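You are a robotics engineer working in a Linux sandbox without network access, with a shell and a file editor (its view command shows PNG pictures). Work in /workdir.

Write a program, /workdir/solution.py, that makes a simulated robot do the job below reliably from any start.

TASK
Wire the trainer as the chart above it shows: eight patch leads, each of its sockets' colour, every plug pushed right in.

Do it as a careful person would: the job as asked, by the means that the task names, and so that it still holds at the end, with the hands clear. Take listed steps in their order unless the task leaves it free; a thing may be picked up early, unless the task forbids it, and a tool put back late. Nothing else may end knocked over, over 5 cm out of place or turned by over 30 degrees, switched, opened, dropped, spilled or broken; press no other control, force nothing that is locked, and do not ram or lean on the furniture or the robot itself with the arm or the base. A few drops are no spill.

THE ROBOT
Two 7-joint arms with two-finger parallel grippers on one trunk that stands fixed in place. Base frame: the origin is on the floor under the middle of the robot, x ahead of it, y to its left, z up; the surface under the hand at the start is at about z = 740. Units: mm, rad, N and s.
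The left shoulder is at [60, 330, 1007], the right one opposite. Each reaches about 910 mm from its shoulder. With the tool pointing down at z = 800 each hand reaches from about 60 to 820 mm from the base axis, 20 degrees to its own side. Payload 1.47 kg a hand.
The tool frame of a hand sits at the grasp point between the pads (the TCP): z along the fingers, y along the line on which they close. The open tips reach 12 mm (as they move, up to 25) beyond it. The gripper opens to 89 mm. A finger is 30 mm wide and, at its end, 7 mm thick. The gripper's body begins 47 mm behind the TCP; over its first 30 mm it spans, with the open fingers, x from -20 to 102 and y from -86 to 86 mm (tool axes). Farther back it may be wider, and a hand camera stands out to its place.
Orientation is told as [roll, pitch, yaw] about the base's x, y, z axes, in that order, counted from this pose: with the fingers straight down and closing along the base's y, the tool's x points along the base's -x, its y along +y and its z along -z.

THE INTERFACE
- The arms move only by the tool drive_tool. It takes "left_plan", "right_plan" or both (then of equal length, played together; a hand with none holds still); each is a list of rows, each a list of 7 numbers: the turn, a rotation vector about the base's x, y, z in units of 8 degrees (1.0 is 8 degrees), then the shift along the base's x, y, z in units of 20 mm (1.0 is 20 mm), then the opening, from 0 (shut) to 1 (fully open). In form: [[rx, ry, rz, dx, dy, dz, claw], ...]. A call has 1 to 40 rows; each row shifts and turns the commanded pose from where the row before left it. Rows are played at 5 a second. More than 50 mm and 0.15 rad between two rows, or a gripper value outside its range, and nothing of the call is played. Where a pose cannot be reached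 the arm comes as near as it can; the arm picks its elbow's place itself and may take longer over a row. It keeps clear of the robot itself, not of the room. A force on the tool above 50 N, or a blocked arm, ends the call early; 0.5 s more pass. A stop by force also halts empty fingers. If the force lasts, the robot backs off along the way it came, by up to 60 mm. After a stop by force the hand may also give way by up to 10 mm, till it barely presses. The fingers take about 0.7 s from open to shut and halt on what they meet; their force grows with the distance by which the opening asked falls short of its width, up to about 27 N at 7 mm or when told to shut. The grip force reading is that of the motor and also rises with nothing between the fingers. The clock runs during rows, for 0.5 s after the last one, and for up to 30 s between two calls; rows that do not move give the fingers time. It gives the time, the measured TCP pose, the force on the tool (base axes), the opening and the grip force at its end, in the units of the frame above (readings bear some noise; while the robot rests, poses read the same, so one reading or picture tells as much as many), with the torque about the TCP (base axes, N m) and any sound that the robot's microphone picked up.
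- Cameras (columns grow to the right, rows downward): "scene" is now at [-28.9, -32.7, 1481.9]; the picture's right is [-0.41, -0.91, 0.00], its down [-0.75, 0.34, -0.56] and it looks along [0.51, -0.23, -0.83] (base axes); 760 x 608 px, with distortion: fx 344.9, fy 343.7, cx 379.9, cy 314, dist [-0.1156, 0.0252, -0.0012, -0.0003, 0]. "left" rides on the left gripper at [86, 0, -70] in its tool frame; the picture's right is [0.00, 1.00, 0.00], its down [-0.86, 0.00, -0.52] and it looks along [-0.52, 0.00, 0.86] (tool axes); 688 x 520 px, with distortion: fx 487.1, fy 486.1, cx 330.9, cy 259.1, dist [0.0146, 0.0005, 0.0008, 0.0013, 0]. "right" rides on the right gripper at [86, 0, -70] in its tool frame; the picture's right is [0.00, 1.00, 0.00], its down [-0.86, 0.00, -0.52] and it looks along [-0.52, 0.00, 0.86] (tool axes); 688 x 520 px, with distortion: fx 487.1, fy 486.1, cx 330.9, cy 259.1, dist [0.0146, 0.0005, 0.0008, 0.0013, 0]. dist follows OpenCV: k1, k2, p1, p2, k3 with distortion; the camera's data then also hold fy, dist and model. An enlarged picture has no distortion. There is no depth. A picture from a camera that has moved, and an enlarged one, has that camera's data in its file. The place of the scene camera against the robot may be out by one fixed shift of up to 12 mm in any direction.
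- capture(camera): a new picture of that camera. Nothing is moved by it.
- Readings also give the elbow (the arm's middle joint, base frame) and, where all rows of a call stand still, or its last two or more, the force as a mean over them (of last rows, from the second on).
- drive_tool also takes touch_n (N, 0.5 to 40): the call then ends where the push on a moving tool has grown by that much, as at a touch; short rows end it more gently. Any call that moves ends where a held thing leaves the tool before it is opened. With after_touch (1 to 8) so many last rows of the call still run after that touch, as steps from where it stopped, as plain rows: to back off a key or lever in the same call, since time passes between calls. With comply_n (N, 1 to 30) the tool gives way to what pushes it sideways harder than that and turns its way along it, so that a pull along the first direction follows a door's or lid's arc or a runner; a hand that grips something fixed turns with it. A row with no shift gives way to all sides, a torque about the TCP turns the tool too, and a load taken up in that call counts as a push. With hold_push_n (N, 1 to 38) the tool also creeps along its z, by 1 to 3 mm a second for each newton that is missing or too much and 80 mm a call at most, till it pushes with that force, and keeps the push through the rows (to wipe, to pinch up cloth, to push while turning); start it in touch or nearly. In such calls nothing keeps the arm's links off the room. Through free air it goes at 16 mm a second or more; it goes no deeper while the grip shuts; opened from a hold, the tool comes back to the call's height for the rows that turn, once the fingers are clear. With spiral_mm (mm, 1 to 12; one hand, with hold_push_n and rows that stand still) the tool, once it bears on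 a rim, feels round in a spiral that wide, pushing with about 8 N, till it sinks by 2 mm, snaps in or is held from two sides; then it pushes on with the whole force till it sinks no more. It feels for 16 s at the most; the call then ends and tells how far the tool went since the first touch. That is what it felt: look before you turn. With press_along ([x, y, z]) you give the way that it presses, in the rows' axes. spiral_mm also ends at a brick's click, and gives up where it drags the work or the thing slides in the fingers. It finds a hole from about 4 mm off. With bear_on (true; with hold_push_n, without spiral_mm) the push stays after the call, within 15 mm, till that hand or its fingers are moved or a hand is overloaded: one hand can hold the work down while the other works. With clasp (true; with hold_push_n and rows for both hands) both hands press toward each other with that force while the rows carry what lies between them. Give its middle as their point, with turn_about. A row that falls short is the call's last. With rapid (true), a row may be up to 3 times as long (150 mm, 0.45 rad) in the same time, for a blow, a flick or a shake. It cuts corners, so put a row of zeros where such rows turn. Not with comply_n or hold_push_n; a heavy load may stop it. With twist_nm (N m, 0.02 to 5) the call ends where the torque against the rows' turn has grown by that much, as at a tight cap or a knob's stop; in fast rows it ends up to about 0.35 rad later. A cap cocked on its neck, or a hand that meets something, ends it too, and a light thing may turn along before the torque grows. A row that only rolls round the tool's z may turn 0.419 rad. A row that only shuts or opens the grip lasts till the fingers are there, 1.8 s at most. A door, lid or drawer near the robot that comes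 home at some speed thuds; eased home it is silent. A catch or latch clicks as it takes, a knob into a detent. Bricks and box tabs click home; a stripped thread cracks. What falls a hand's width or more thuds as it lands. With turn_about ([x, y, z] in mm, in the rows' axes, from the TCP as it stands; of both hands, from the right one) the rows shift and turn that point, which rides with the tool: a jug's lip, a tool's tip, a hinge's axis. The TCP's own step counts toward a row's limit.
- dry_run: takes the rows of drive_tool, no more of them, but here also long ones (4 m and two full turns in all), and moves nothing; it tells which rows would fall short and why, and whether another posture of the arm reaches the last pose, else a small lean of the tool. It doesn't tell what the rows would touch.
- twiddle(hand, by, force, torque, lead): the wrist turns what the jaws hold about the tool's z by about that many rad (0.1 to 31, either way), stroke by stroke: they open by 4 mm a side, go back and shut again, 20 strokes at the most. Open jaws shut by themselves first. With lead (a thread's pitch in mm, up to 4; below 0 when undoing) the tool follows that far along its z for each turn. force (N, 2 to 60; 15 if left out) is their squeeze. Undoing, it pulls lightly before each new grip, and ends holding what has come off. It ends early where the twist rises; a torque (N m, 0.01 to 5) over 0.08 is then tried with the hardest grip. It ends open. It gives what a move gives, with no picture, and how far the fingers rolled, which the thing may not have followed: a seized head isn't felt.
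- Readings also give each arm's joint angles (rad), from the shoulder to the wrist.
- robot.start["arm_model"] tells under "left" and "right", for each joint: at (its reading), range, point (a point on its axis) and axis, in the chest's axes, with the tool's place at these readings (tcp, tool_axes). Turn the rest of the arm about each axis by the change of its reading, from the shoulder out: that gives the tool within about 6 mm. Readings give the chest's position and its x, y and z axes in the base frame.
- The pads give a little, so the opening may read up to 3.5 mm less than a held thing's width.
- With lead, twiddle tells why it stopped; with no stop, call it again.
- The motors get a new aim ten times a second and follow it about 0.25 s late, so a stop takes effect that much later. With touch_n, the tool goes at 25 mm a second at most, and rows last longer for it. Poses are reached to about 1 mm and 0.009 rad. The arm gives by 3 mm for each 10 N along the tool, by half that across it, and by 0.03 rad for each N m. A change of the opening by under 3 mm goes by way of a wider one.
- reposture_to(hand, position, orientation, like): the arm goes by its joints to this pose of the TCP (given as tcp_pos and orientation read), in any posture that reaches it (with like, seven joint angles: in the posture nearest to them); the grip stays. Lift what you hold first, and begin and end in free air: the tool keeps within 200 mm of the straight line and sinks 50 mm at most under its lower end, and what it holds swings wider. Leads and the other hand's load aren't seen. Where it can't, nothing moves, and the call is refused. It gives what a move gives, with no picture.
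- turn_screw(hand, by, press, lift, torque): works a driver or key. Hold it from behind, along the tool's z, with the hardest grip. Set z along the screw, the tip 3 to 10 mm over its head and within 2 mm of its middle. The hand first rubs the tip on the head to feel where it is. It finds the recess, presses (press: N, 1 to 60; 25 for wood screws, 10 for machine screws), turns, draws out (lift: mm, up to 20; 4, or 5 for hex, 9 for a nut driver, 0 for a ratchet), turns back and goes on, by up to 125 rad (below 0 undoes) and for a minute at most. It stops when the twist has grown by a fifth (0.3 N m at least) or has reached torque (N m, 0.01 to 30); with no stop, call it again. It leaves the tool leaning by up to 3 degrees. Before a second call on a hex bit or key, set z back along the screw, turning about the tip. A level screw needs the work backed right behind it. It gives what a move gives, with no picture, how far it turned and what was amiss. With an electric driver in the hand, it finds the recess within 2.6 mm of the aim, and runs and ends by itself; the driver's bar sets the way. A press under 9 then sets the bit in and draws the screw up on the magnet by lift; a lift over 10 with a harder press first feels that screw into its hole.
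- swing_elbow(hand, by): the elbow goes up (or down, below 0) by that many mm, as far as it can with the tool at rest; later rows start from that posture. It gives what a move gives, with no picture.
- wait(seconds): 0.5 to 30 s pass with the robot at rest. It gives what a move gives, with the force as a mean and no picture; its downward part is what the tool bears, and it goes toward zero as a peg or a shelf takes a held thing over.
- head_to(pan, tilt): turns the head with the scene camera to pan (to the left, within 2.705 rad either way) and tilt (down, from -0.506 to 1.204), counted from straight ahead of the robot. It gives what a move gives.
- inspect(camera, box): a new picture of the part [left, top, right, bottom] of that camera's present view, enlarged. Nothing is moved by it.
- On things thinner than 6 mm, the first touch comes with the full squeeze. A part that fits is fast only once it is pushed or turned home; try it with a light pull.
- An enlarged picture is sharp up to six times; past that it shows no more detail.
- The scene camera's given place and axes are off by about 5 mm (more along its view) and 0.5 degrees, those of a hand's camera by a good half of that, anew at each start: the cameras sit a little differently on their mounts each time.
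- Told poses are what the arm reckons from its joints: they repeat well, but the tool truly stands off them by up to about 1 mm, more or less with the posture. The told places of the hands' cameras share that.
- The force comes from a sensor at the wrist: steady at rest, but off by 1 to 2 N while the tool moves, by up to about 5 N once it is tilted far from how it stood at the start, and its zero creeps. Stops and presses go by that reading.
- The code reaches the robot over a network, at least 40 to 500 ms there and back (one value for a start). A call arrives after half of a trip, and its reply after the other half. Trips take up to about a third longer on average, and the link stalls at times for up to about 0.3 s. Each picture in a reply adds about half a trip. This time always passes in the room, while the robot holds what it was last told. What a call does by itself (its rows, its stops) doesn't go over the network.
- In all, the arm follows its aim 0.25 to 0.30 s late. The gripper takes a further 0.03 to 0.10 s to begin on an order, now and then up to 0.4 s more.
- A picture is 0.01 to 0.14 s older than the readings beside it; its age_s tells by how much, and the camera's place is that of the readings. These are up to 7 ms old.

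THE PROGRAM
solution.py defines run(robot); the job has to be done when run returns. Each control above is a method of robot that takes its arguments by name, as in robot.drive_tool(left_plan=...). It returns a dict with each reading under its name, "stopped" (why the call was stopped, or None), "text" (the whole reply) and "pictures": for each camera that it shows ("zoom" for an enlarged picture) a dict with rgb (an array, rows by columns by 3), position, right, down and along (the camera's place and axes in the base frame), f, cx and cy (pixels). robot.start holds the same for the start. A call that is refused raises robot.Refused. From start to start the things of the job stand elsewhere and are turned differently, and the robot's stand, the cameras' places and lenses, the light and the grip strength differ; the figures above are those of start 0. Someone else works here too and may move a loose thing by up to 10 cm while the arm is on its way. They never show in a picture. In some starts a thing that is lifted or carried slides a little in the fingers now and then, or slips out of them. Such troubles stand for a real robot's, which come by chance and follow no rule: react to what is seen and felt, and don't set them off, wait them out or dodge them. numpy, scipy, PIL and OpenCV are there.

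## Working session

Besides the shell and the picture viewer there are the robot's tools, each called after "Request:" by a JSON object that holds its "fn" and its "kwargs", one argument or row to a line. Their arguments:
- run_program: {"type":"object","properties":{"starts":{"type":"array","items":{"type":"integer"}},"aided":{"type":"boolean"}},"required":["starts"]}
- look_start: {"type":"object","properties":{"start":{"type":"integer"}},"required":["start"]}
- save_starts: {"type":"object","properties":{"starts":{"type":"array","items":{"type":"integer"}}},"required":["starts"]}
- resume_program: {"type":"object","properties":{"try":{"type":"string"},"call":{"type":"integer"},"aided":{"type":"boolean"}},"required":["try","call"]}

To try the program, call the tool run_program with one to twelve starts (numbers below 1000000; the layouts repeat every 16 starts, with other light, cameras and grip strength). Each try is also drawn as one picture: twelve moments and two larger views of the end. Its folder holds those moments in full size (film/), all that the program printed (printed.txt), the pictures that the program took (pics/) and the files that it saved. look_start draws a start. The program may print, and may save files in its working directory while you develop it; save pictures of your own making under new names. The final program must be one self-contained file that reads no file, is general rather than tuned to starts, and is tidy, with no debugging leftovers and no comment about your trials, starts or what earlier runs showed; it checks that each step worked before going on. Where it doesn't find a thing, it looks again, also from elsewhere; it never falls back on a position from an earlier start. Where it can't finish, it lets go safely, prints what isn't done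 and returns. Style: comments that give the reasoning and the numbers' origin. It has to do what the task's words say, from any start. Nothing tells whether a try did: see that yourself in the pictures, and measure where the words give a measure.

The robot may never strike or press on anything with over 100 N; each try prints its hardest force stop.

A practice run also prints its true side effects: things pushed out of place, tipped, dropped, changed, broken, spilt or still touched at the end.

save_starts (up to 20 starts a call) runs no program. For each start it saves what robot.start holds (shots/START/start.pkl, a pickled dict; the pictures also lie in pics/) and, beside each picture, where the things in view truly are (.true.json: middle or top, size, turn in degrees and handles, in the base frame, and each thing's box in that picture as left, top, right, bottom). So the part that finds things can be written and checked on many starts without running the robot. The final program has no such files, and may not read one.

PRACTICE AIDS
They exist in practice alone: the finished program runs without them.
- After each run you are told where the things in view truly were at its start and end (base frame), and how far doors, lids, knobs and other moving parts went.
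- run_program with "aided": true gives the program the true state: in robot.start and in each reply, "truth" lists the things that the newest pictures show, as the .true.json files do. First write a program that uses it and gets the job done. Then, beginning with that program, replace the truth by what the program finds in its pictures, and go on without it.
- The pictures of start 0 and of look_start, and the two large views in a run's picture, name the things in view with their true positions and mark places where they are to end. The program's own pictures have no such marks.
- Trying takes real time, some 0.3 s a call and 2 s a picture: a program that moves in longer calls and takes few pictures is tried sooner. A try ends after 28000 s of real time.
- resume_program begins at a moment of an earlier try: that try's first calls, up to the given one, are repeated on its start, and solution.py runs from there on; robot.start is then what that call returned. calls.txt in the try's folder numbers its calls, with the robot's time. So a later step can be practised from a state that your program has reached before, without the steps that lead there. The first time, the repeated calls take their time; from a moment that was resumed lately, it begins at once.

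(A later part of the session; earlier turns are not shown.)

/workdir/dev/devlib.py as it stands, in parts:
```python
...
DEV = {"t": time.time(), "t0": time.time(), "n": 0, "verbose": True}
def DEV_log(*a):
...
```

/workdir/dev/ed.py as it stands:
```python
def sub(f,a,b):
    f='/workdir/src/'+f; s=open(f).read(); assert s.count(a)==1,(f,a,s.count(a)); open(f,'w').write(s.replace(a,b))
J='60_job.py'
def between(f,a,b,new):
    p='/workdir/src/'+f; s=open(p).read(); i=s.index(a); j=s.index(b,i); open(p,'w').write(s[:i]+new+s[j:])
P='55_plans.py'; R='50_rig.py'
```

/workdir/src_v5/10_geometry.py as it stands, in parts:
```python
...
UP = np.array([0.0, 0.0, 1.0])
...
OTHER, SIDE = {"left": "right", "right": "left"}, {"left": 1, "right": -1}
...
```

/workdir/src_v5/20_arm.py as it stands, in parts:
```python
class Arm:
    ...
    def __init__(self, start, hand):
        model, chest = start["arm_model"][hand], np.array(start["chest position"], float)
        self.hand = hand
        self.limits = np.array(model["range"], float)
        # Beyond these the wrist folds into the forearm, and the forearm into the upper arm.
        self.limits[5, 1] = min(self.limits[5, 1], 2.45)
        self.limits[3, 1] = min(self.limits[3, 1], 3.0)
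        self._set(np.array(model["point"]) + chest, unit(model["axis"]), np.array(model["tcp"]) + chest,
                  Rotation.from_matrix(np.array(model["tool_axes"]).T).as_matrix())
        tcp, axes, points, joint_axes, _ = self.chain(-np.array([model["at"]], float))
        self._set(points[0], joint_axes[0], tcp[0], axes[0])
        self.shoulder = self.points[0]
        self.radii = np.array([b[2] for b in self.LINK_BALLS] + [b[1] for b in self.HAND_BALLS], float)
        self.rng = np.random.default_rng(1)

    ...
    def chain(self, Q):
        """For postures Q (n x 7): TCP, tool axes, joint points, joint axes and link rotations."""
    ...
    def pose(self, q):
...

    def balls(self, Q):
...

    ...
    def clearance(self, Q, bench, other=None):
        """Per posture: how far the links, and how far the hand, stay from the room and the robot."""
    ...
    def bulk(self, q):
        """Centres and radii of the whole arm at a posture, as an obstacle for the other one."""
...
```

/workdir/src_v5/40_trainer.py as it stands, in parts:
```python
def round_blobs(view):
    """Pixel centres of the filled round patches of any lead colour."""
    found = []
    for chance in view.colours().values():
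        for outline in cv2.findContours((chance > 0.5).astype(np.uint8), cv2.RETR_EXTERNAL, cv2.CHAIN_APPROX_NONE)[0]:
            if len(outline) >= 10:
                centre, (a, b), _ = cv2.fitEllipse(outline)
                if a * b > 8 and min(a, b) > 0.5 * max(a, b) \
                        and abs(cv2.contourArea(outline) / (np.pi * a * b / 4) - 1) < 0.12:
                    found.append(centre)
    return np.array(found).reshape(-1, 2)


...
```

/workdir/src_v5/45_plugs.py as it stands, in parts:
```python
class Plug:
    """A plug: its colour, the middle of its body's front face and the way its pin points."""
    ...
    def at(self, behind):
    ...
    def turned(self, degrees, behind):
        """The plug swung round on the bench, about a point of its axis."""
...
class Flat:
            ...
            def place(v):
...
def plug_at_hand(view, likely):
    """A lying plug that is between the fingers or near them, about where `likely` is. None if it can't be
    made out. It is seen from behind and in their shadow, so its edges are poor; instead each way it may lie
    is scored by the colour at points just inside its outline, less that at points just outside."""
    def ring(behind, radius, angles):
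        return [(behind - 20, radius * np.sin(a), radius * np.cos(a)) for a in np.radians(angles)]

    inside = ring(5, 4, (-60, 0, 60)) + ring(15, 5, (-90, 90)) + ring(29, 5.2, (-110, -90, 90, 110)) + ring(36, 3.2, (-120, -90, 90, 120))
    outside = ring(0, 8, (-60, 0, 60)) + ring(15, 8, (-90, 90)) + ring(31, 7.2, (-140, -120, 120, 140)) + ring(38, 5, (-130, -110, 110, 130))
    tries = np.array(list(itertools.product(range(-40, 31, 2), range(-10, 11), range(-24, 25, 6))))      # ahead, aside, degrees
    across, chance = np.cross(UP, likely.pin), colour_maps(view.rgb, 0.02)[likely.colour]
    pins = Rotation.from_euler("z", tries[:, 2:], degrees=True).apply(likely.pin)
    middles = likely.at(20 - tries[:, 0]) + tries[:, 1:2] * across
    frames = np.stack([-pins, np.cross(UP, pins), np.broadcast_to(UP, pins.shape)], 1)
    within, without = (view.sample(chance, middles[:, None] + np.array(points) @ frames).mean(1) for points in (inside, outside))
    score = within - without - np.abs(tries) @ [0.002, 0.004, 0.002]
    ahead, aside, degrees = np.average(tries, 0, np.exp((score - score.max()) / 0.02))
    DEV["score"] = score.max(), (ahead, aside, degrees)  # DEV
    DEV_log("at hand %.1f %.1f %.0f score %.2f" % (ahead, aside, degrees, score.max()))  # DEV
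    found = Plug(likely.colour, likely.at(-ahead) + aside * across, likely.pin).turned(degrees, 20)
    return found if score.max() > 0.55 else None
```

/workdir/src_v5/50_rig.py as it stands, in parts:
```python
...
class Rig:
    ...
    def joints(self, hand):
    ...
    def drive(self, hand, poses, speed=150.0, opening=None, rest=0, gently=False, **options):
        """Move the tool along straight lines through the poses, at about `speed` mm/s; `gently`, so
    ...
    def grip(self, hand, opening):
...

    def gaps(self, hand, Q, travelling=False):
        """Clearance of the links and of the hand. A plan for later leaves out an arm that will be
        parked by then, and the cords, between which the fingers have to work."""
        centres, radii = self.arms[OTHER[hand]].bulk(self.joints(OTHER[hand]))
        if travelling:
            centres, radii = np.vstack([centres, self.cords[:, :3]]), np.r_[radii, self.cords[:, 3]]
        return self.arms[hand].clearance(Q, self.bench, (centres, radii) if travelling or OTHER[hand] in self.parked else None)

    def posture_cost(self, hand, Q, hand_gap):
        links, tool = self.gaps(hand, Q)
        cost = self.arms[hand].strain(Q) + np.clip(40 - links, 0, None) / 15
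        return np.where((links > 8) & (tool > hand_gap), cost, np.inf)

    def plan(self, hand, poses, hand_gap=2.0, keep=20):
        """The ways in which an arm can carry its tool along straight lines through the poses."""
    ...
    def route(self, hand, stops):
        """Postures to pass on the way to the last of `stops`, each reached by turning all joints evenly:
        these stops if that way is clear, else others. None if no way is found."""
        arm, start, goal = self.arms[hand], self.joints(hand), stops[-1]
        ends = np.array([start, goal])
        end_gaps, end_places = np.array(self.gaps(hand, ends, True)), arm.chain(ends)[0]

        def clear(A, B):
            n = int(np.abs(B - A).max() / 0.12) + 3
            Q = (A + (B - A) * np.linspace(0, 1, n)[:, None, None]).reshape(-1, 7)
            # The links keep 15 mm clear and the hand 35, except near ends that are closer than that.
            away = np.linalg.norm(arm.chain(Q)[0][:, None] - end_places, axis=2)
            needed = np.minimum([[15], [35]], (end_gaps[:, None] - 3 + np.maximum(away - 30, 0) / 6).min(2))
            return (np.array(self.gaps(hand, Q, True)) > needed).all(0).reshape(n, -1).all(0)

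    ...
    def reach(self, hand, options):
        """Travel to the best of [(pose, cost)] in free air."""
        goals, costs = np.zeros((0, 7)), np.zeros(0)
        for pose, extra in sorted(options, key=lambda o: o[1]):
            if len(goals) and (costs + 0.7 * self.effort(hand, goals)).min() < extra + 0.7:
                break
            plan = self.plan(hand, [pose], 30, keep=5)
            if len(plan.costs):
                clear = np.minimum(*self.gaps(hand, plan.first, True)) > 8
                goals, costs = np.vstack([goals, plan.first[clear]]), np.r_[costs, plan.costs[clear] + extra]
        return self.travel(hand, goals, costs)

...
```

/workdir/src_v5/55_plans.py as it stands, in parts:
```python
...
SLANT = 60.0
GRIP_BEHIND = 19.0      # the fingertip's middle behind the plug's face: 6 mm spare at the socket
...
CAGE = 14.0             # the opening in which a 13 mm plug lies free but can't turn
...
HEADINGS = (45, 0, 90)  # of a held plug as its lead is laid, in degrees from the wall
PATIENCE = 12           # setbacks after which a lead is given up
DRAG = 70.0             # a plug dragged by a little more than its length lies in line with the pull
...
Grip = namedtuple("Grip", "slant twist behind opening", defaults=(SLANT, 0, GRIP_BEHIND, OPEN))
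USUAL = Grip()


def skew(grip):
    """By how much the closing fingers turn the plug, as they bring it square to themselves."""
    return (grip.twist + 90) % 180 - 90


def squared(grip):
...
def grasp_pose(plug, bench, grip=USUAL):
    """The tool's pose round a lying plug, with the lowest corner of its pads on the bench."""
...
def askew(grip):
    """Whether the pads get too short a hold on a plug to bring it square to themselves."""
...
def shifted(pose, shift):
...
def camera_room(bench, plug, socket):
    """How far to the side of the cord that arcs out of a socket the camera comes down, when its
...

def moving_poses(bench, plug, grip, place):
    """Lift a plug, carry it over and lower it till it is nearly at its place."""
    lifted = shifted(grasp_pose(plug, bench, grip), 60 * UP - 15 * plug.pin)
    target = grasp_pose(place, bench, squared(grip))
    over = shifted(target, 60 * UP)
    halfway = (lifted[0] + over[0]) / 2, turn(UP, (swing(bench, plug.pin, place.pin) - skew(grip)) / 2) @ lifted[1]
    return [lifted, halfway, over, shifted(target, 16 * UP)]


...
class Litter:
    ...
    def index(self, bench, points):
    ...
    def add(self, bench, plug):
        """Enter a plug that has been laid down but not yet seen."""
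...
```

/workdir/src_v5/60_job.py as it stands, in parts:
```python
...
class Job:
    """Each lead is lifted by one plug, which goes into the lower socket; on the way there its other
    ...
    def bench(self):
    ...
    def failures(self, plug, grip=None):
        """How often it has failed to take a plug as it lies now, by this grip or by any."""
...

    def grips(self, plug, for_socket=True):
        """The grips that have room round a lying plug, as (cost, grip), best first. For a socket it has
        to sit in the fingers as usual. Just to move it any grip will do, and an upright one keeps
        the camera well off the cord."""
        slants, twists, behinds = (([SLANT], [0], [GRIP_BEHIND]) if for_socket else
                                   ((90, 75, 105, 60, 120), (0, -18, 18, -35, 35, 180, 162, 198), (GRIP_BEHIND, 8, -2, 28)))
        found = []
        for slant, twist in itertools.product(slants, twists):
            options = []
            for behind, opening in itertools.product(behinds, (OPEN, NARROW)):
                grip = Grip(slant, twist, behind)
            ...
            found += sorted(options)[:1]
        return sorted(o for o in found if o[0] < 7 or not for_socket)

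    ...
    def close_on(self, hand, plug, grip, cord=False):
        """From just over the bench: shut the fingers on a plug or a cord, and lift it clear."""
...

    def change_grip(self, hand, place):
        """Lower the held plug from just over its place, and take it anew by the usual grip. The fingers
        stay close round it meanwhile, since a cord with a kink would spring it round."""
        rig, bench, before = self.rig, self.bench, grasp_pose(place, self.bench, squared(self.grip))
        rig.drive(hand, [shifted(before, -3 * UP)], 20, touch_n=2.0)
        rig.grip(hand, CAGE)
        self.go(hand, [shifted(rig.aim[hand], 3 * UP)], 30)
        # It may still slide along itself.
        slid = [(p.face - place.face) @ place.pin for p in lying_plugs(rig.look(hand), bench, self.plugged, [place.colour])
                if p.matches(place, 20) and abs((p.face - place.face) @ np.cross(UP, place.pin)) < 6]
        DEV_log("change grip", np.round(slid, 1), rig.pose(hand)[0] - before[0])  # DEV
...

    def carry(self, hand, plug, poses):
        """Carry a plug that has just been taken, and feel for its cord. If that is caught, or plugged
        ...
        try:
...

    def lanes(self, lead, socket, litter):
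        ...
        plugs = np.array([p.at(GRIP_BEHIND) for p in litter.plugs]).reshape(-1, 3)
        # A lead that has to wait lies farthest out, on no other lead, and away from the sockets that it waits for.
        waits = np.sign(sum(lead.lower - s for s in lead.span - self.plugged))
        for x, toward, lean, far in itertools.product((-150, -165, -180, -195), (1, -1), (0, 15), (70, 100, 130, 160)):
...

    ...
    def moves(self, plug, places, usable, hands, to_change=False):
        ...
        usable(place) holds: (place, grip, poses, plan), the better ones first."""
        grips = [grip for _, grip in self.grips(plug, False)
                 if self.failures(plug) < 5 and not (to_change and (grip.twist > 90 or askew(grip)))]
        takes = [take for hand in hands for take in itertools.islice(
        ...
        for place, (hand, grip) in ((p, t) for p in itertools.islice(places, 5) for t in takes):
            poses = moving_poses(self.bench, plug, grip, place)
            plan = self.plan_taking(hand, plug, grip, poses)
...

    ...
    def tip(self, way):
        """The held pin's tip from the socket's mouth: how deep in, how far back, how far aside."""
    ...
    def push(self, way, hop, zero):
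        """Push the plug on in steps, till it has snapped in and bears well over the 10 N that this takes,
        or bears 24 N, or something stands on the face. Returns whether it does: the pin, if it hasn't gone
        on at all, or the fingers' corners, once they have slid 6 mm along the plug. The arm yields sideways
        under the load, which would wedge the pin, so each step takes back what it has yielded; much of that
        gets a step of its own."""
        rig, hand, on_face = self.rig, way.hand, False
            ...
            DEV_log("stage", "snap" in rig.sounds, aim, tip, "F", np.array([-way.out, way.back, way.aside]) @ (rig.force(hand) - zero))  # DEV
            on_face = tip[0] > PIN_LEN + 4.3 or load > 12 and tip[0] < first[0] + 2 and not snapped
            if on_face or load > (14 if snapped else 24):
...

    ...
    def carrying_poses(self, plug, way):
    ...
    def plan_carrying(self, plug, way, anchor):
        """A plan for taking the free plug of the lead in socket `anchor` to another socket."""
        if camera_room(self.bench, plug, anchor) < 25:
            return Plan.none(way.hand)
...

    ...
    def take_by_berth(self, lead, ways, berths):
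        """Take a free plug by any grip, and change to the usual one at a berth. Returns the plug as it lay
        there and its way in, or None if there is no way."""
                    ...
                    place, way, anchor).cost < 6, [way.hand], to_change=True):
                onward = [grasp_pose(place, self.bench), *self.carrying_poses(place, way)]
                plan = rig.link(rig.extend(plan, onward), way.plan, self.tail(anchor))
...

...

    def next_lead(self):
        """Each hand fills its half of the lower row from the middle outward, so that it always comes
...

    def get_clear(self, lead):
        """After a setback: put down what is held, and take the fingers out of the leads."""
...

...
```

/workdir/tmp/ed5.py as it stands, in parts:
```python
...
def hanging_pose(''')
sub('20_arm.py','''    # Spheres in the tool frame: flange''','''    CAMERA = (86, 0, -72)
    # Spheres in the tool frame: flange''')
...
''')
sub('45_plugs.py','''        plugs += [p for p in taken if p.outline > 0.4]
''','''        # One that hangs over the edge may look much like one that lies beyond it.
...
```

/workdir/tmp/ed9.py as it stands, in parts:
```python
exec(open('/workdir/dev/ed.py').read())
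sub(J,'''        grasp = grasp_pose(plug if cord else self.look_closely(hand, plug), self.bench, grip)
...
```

```bash
cd /workdir && cat > tmp/ed19.py <<'E'
exec(open('/workdir/dev/ed.py').read())
A='20_arm.py'; V='45_plugs.py'
# --- E: cords apart from hard obstacles
between(R,'    def gaps(self, hand, Q, travelling=False):','    def posture_cost(','''    def gaps(self, hand, Q, travelling=False):
        """Clearance of the links and of the hand. A plan for later leaves out an arm that will be
        parked by then. In free travel there is a third one, from the plugged cords."""
        arm, other = self.arms[hand], self.arms[OTHER[hand]].bulk(self.joints(OTHER[hand]))
        if not travelling:
            return arm.clearance(Q, self.bench, other if OTHER[hand] in self.parked else None)
        cords = np.linalg.norm(arm.balls(Q)[:, :, None] - self.cords[:, :3], axis=3) - self.cords[:, 3] - arm.radii[:, None]
        return np.array([*arm.clearance(Q, self.bench, other), cords.min((1, 2), initial=1e3)])

''')
sub(R,"np.array(self.gaps(hand, ends, True)), arm.chain(ends)[0]","self.gaps(hand, ends, True), arm.chain(ends)[0]")
sub(R,"# The links keep 15 mm clear and the hand 35, except near ends that are closer than that.","# The links keep 15 mm clear, the hand 35 and all 65 from cords, except near ends that are closer.")
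sub(R,"np.minimum([[15], [35]], ","np.minimum([[15], [35], [65]], ")
sub(R,"return (np.array(self.gaps(hand, Q, True)) > needed)","return (self.gaps(hand, Q, True) > needed)")
sub(R,"clear = np.minimum(*self.gaps(hand, plan.first, True)) > 8","clear = (self.gaps(hand, plan.first, True) > [[8], [8], [50]]).all(0)")
sub(A,"min(self.limits[3, 1], 3.0)","min(self.limits[3, 1], 2.93)")
# --- push
sub(J,"""or bears 24 N, or something stands on the face. Returns whether it does: the pin, if it hasn't gone
        on at all, or the fingers' corners, once they have slid 6 mm along the plug. The arm yields sideways
        under the load, which would wedge the pin, so each step takes back what it has yielded; much of that
        gets a step of its own.""","""or bears 24 N, or something stands on the face. Returns whether it does: the pin, if it hasn't gone
        on at all by then, or the fingers' corners, once they have slid 6 mm along the plug. The arm yields
        sideways under the load, which would wedge the pin, so each step takes back what it has yielded; much
        of that gets a step of its own.""")
sub(J,"load > 12 and tip[0] < first[0] + 2 and not snapped","load > 24 and tip[0] < first[0] + 2 and not snapped")
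# --- A: gravity re-grip
between(J,'    def change_grip(self','    def carry(self','''    def change_grip(self, hand, place):
        """The hand leans as for the usual grip, just over the place, and holds the plug pin up. Set its tail
        down and loosen the fingers, so that it drops flat between them; then take it anew. They stay close
        round it meanwhile, since a cord with a kink would spring it round."""
        self.rig.drive(hand, [shifted(grasp_pose(place, self.bench), -5 * UP)], 15, touch_n=2.0)
        DEV_log("change grip", self.rig.pose(hand)[0] - grasp_pose(place, self.bench)[0])  # DEV
        self.rig.grip(hand, DEV.get("cage", CAGE))  # DEV
        self.close_on(hand, place, USUAL)

''')
sub(P,'''def moving_poses(bench, plug, grip, place):
    """Lift a plug, carry it over and lower it till it is nearly at its place."""
    lifted = shifted(grasp_pose(plug, bench, grip), 60 * UP - 15 * plug.pin)
    target = grasp_pose(place, bench, squared(grip))
''','''def moving_poses(bench, plug, grip, place, last):
    """Lift a plug, carry it over and lower it till it is nearly at its place, with the hand as for the grip `last`."""
    lifted = shifted(grasp_pose(plug, bench, grip), 60 * UP - 15 * plug.pin)
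    target = grasp_pose(place, bench, last)
''')
sub(J,"""        grips = [grip for _, grip in self.grips(plug, False)
                 if self.failures(plug) < 5 and not (to_change and (grip.twist > 90 or askew(grip)))]""",
"""        grips = [grip for _, grip in self.grips(plug, STEEP_GRIPS if to_change else ANY_GRIPS)
                 if self.failures(plug) < 5 and not (to_change and askew(grip))]""")
sub(J,"poses = moving_poses(self.bench, plug, grip, place)","poses = moving_poses(self.bench, plug, grip, place, USUAL if to_change else squared(grip))")
between(J,'    def grips(self, plug, for_socket=True):','        found = []\n        for slant, twist','''    def grips(self, plug, kinds=USUAL_GRIPS):
        """The grips of these kinds that have room round a lying plug, as (cost, grip), best first."""
        slants, twists, behinds = kinds
''')
sub(J,"if o[0] < 7 or not for_socket)","if o[0] < 7 or kinds is ANY_GRIPS)")
sub(P,"USUAL = Grip()\n","""USUAL = Grip()
# Slants, twists and places along the plug. For a socket it has to sit in the fingers as usual. A steeper
# grip keeps the camera well off the cord, and can be changed to that. Just to move a plug any will do.
USUAL_GRIPS = ([SLANT], [0], [GRIP_BEHIND])
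STEEP_GRIPS = ((90, 75), (0, -18, 18, -35, 35), [GRIP_BEHIND])
ANY_GRIPS = ((90, 75, 105, 60, 120), (0, -18, 18, -35, 35, 180, 162, 198), (GRIP_BEHIND, 8, -2, 28))
""")
sub(J,"""                onward = [grasp_pose(place, self.bench), *self.carrying_poses(place, way)]""","""                onward = [grasp_pose(place, self.bench), *self.carrying_poses(place, way)]""")
sub(J,'"""Take a free plug by any grip, and change','"""Take a free plug by a steep grip, and change')
sub(J,"camera_room(self.bench, plug, anchor) < 25","camera_room(self.bench, plug, anchor) < 12")
# --- B: order
between(J,'    def next_lead(self):','    def get_clear(self','''    def agenda(self):
        """The leads that wait with one plug in, the last laid first, and the others in the order of their lower
        sockets: the two middle ones, then the right half outward and the left. So each hand comes in over
        empty sockets."""
        todo = [lead for lead in self.leads if not {lead.upper, lead.lower} <= self.plugged and lead.setbacks < PATIENCE]
        waiting = [lead for lead in reversed(self.waiting()) if lead in todo]
        return waiting, sorted((lead for lead in todo if lead not in waiting), key=lambda lead: LOWER_ORDER.index(lead.lower))

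    def next_lead(self):
        """A lead is finished as soon as its loop will cover no empty socket and no other lead lies on it."""
        waiting, fresh = self.agenda()
        ready = [lead for lead in waiting[:1] if not any(other.lower in lead.span for other in fresh)]
        return (ready + fresh + [None])[0]

''')
sub(P,"PATIENCE = 12 ","LOWER_ORDER = (11, 12, 13, 14, 15, 10, 9, 8)\nPATIENCE = 12 ")
sub(J,"""away from the sockets that it waits for.
        waits = np.sign(sum(lead.lower - s for s in lead.span - self.plugged))""","""away from the sockets that are filled meanwhile.
        fresh = [other.lower for other in self.agenda()[1]]
        last = max((k for k, s in enumerate(fresh) if s in lead.span), default=0)
        waits = np.sign(sum(socket - s for s in fresh[:last + 1]))""")
E
python tmp/ed19.py && grep -n "def sub" -A6 dev/ed.py && ./build.sh && python dev/undef.py; (time python dev/lanes.py l0.png 0 1 2 3 4 5 6 7 > tmp/l0.txt 2>&1 &  time python dev/lanes.py l1.png 8 9 10 11 12 13 14 15 > tmp/l1.txt 2>&1; wait) 2>&1 | grep real; cat tmp/l0.txt tmp/l1.txt
```

```text
1:def sub(f,a,b):
2-    f='/workdir/src/'+f; s=open(f).read(); assert s.count(a)==1,(f,a,s.count(a)); open(f,'w').write(s.replace(a,b))
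3-J='60_job.py'
4-def between(f,a,b,new):
5-    p='/workdir/src/'+f; s=open(p).read(); i=s.index(a); j=s.index(b,i); open(p,'w').write(s[:i]+new+s[j:])
6-P='55_plans.py'; R='50_rig.py'
unused ['__init__']
real	3m19.705s
real	3m46.436s
0 B3:L80(0)6/2h-90 B4:R-80(0)14/2h90 B5:R-80(0)9/0h90 T3:R-33(0) B6:R-80(0)2/2h45 T5:R-33(0) B7:R-80(0)1/1h90 T6:R-33(0) T7:R-33(0) B2:R80(3)4/3h-45 T4:R-33(0) T2:L33(0) B1:L80(0)3/2h-45 B0:mvL80(0)6/6h-90 T1:R-33(0) T0:L33(0) 47s
1 B3:L80(0)7/3h-90 B4:R-80(0)4/1h45 B5:R-80(0)6/3h45 T3:R-33(0) B6:R-80(0)4/2h45 T5:R-33(0) B7:R-80(0)2/1h45 T6:R-33(0) T7:R-33(0) B2:L80(0)9/2h-45 T4:L33(0) T2:[berthL33(0)[-195,-91]->[-180,-181]] B1:L80(0)3/1h-45 B0:mvL80(0)3/5h-90 T1:L33(0) T0:L33(0) 21s
2 B3:L80(0)2/1h-45 B4:R-80(0)5/0h45 B5:R-80(0)6/1h90 T3:[berthL33(0)[-150,-265]->[-161,-279]] B6:R-80(0)5/1h90 T5:L33(0) B7:mvR-80(0)2/1h90 T6:L33(0) T7:[MOVE [-180. -223.]->[-201. -202.]] B2:L80(0)5/2h-90 T4:[MOVE [-195. -109.]->[-176. -153.]] T2:L33(0) B1:L80(0)3/0h-45 B0:L80(0)4/2h-90 T1:L33(0) T0:L33(0) 28s
3 B3:L80(0)7/5h-89 B4:R-80(0)9/3h46 B5:R-80(0)5/6h91 T3:R-55(1) B6:R-80(0)4/6h91 T5:R-47(1) B7:mvR-80(0)4/7h91 T6:R-47(1) T7:R-47(1) B2:L80(0)9/4h-44 T4:L40(1) T2:[berthL47(1)[-195,-121]->[-201,-160]] B1:L80(0)4/3h-89 B0:mvL80(0)2/3h-89 T1:L47(1) T0:L55(1) 30s
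4 B3:L80(0)1/0h-45 B4:L33(3)7/1h0 B5:R-80(0)10/2h45 T3:R-33(0) B6:R-80(0)1/1h90 T5:R-33(0) B7:R-80(0)2/2h90 T6:R-33(0) T7:L33(0) B2:L80(0)2/1h-45 T4:L33(0) T2:L33(0) B1:L80(0)3/1h-90 B0:L80(0)1/1h-90 T1:L33(0) T0:L33(0) 23s
5 B3:L80(0)7/2h-90 B4:R-80(0)5/1h45 B5:R-80(0)6/1h90 T3:R-33(0) B6:R-80(0)4/2h45 T5:R-33(0) B7:mvR-80(0)4/7h90 T6:R-33(0) T7:R-33(0) B2:L80(0)6/4h-45 T4:L33(0) T2:[berthL33(0)[-195,-91]->[-201,-160]] B1:L80(0)3/3h-90 B0:L80(0)3/3h-90 T1:L33(0) T0:R-33(0) 25s
6 B3:L80(0)5/1h-45 B4:R-80(0)4/1h45 B5:R-80(0)4/2h45 T3:R-33(0) B6:R-80(0)5/2h45 T5:R-33(0) B7:R-80(0)2/1h45 T6:R-33(0) T7:R-33(0) B2:L80(0)9/4h-45 T4:[berthL33(0)[-195,-49]->[-180,-139]] T2:L33(0) B1:L70(0)3/1h-45 B0:L80(0)4/6h-90 T1:L33(0) T0:L33(0) 18s
7 B3:L80(0)9/2h-46 B4:R-80(0)16/3h89 B5:R-80(0)4/1h44 T3:R-33(0) B6:R-80(0)1/2h89 T5:R-33(0) B7:mvR-80(0)2/3h89 T6:R-33(0) T7:[berthR-33(0)[-206,90]->[-180,-223]] B2:L80(0)4/1h-91 T4:L33(0) T2:[berthL33(0)[-206,-90]->[-180,-181]] B1:L80(0)4/2h-91 B0:L80(0)2/1h-91 T1:L33(0) T0:L33(0) 32s
8 B3:L80(0)8/3h-90 B4:R-80(0)3/1h45 B5:R-80(0)8/6h90 T3:R-40(0) B6:R-80(0)4/1h45 T5:R-40(0) B7:R-80(0)3/2h45 T6:R-33(0) T7:R-33(0) B2:L80(0)6/4h-45 T4:L33(0) T2:[berthL33(0)[-195,-91]->[-201,-160]] B1:L80(0)3/1h-45 B0:L80(0)2/2h-45 T1:L33(0) T0:L33(0) 14s
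9 B3:L80(0)2/2h-90 B4:R-80(0)11/2h90 B5:R-80(0)12/5h45 T3:R-33(0) B6:R-80(0)2/2h45 T5:R-33(0) B7:mvR-80(0)3/6h90 T6:R-33(0) T7:R-33(0) B2:L80(0)6/6h-90 T4:L33(1) T2:L33(0) B1:L80(0)5/4h-45 B0:L80(0)5/8h-90 T1:L33(0) T0:L33(0) 25s
10 B3:L80(0)2/2h-45 B4:R-80(0)4/2h90 B5:R-80(0)4/3h90 T3:L33(0) B6:R-80(0)3/3h90 T5:R-47(1) B7:mvR-80(0)3/5h90 T6:R-40(1) T7:R-40(0) B2:L80(0)5/2h-45 T4:L33(0) T2:L40(0) B1:L80(0)3/1h-45 B0:mvL80(0)1/2h-45 T1:L47(1) T0:L55(1) 18s
11 B3:L80(0)1/1h-46 B4:R-80(0)9/4h89 B5:R-80(0)9/3h44 T3:[berthL40(1)[-150,-175]->[-201,-229]] B6:R-80(0)3/4h89 T5:R-47(1) B7:R-80(0)3/6h89 T6:R-40(1) T7:[berthR-40(0)[-206,-132]->[-180,-223]] B2:L80(0)5/4h-46 T4:R-40(3) T2:L47(1) B1:L80(0)4/3h-46 B0:L80(0)2/3h-91 T1:L47(1) T0:L47(1) 21s
12 B3:L80(0)2/2h-45 B4:R-80(0)12/7h90 B5:R-80(0)13/6h90 T3:R-47(1) B6:R-80(0)10/6h90 T5:[berthR-40(1)[-206,6]->[-216,61]] B7:R-80(0)3/6h90 T6:R-40(0) T7:[berthR-40(0)[-150,151]->[-180,-223]] B2:L80(0)7/8h-90 T4:R-40(2) T2:L40(1) B1:L80(0)5/5h-45 B0:L80(0)4/6h-90 T1:L40(0) T0:L40(1) 35s
13 B3:L80(0)2/1h-90 B4:R-80(0)4/2h90 B5:R-80(0)4/4h90 T3:L33(0) B6:R-80(0)3/2h90 T5:R-47(1) B7:mvR-80(0)1/1h90 T6:R-40(0) T7:R-40(0) B2:L80(0)4/3h-90 T4:L33(0) T2:L33(0) B1:L80(0)3/1h-45 B0:L80(0)4/3h-90 T1:L33(0) T0:L40(1) 18s
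14 B3:L70(1)6/2h-90 B4:R-70(1)4/3h45 B5:R-80(0)2/1h45 T3:R-33(0) B6:R-80(0)3/3h45 T5:R-33(0) B7:R-80(0)4/4h90 T6:L33(0) T7:L33(0) B2:L70(1)11/2h-45 T4:L33(0) T2:[berthL33(0)[-195,133]->[-201,187]] B1:L55(1)5/5h0 B0:mvL55(1)1/1h-45 T1:L33(0) T0:L40(0) 40s
15 B3:L80(0)7/5h-90 B4:R-80(0)7/3h90 B5:R-80(0)8/6h90 T3:R-55(1) B6:R-80(0)3/6h90 T5:R-47(1) B7:R-80(0)3/6h90 T6:R-47(1) T7:[berthR-47(1)[-195,-133]->[-180,-223]] B2:L80(0)7/4h-90 T4:[berthL40(2)[-195,-79]->[-176,279]] T2:L47(1) B1:L80(0)5/4h-90 B0:NONE(2;L80(0)) T1:L47(1) T0:L55(1) 27s
```

View /workdir/tmp/l0.png

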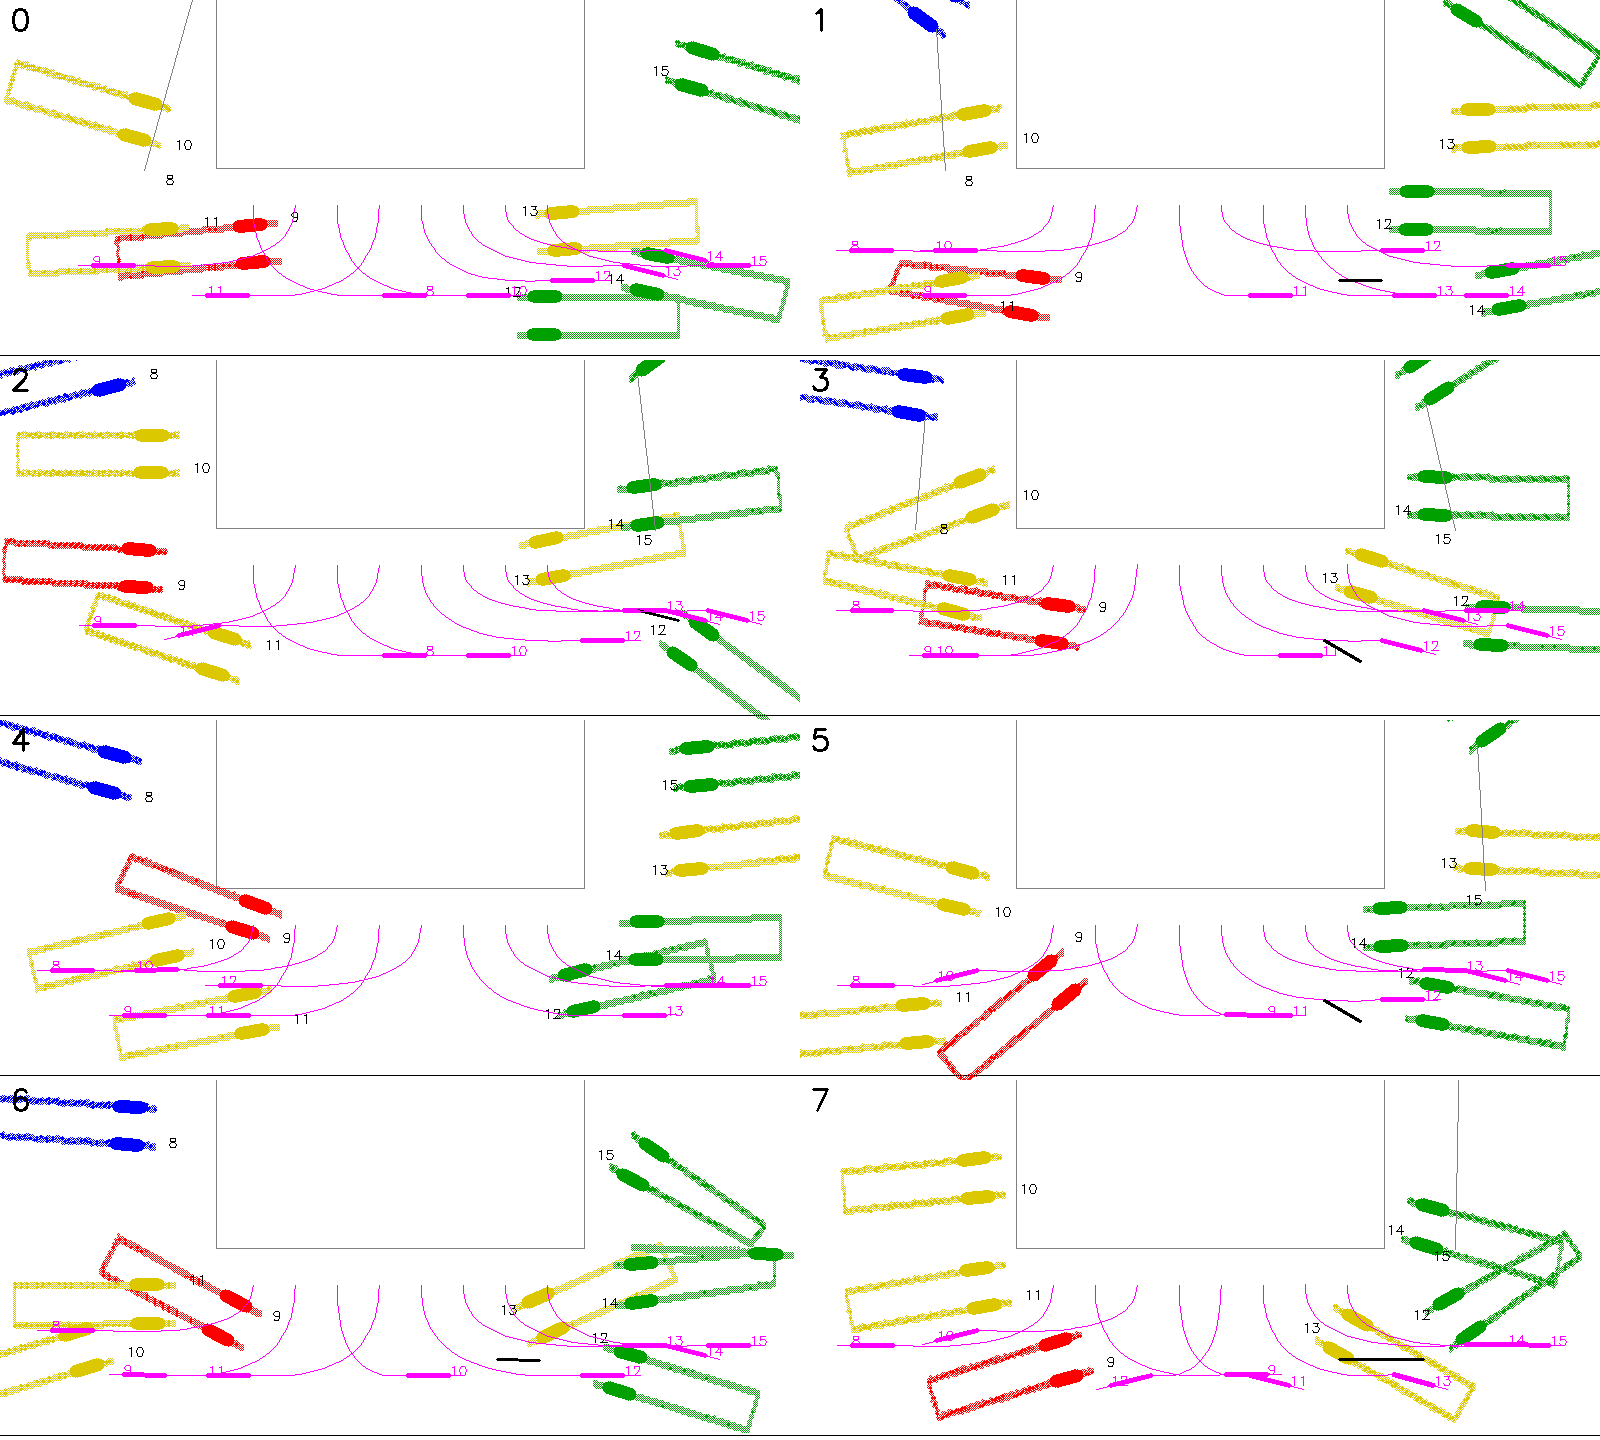

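View /workdir/tmp/l1.png

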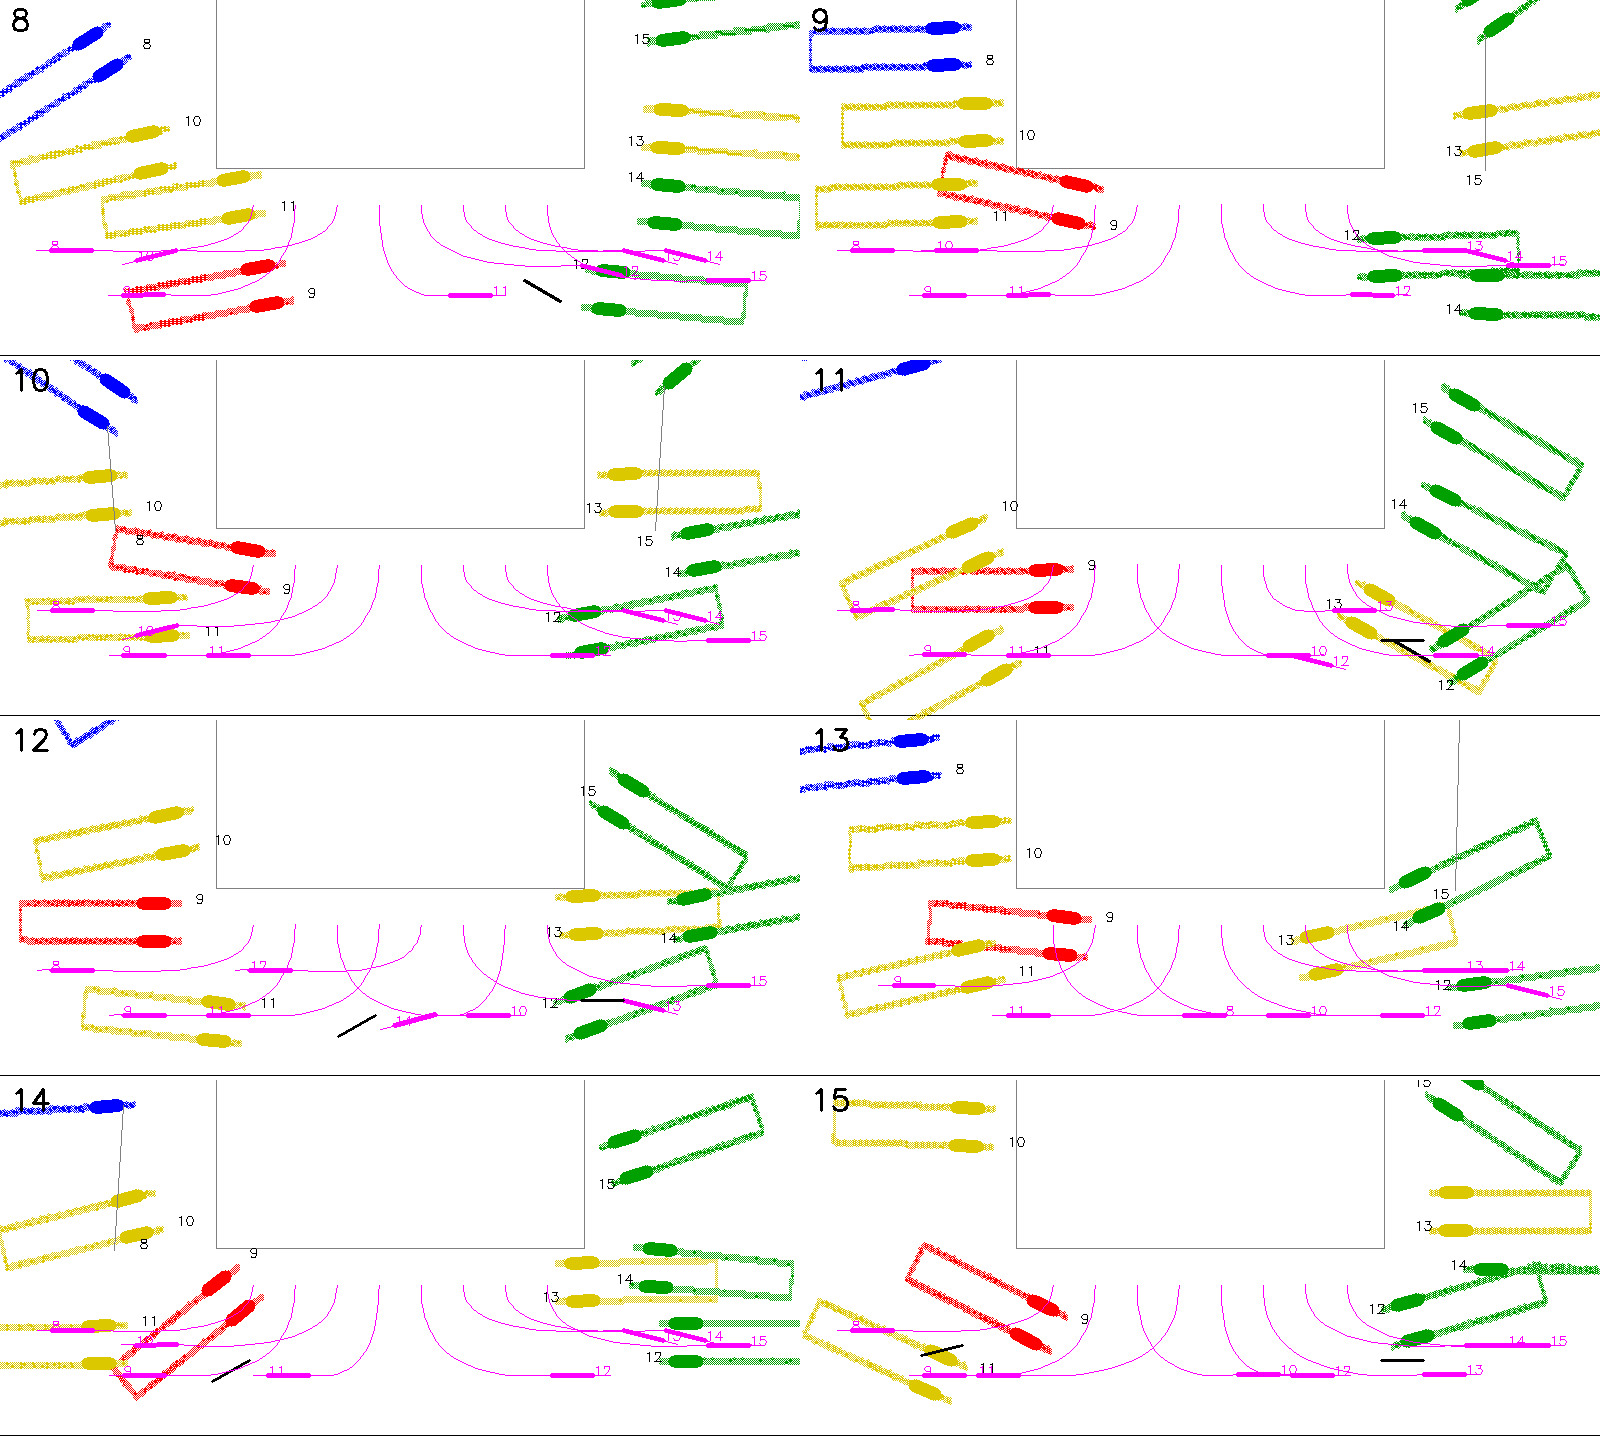

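```bash
cd /workdir && cat > tmp/ed20.py <<'E'
exec(open('/workdir/dev/ed.py').read())
V='45_plugs.py'
sub(V,'''    found = Plug(likely.colour, likely.at(-ahead) + aside * across, likely.pin).turned(degrees, 20)
    return found if score.max() > 0.55 else None
''','''    found = Plug(likely.colour, likely.at(-ahead) + aside * across, likely.pin).turned(degrees, 20)
    found.outline = score.max()
    return found if found.outline > 0.55 else None
''')
E
python tmp/ed20.py
cat > dev/e12.py <<'E'
DEV["truth"]=False
_tai=Job.take_as_it_lies; _seen=set()
def _forced(self,plug,ways,anchor):
    DEV["cage"]=(13.4,14.0,15.0)[int(abs(self.bench.origin[0]*7+self.bench.origin[1]*13)+anchor)%3]
    if anchor not in _seen:
        DEV_log("cage",DEV["cage"])
        _seen.add(anchor); return None
    return _tai(self,plug,ways,anchor)
Job.take_as_it_lies=_forced
_nl=Job.next_lead
def _short(self):
    for l in self.leads: l.span=set()
    return None if {2,7}<=self.plugged or DEV["n"]>260 else _nl(self)
Job.next_lead=_short
E
./build.sh dev/e12.py && python dev/undef.py
```

```text
unused ['__init__']
```

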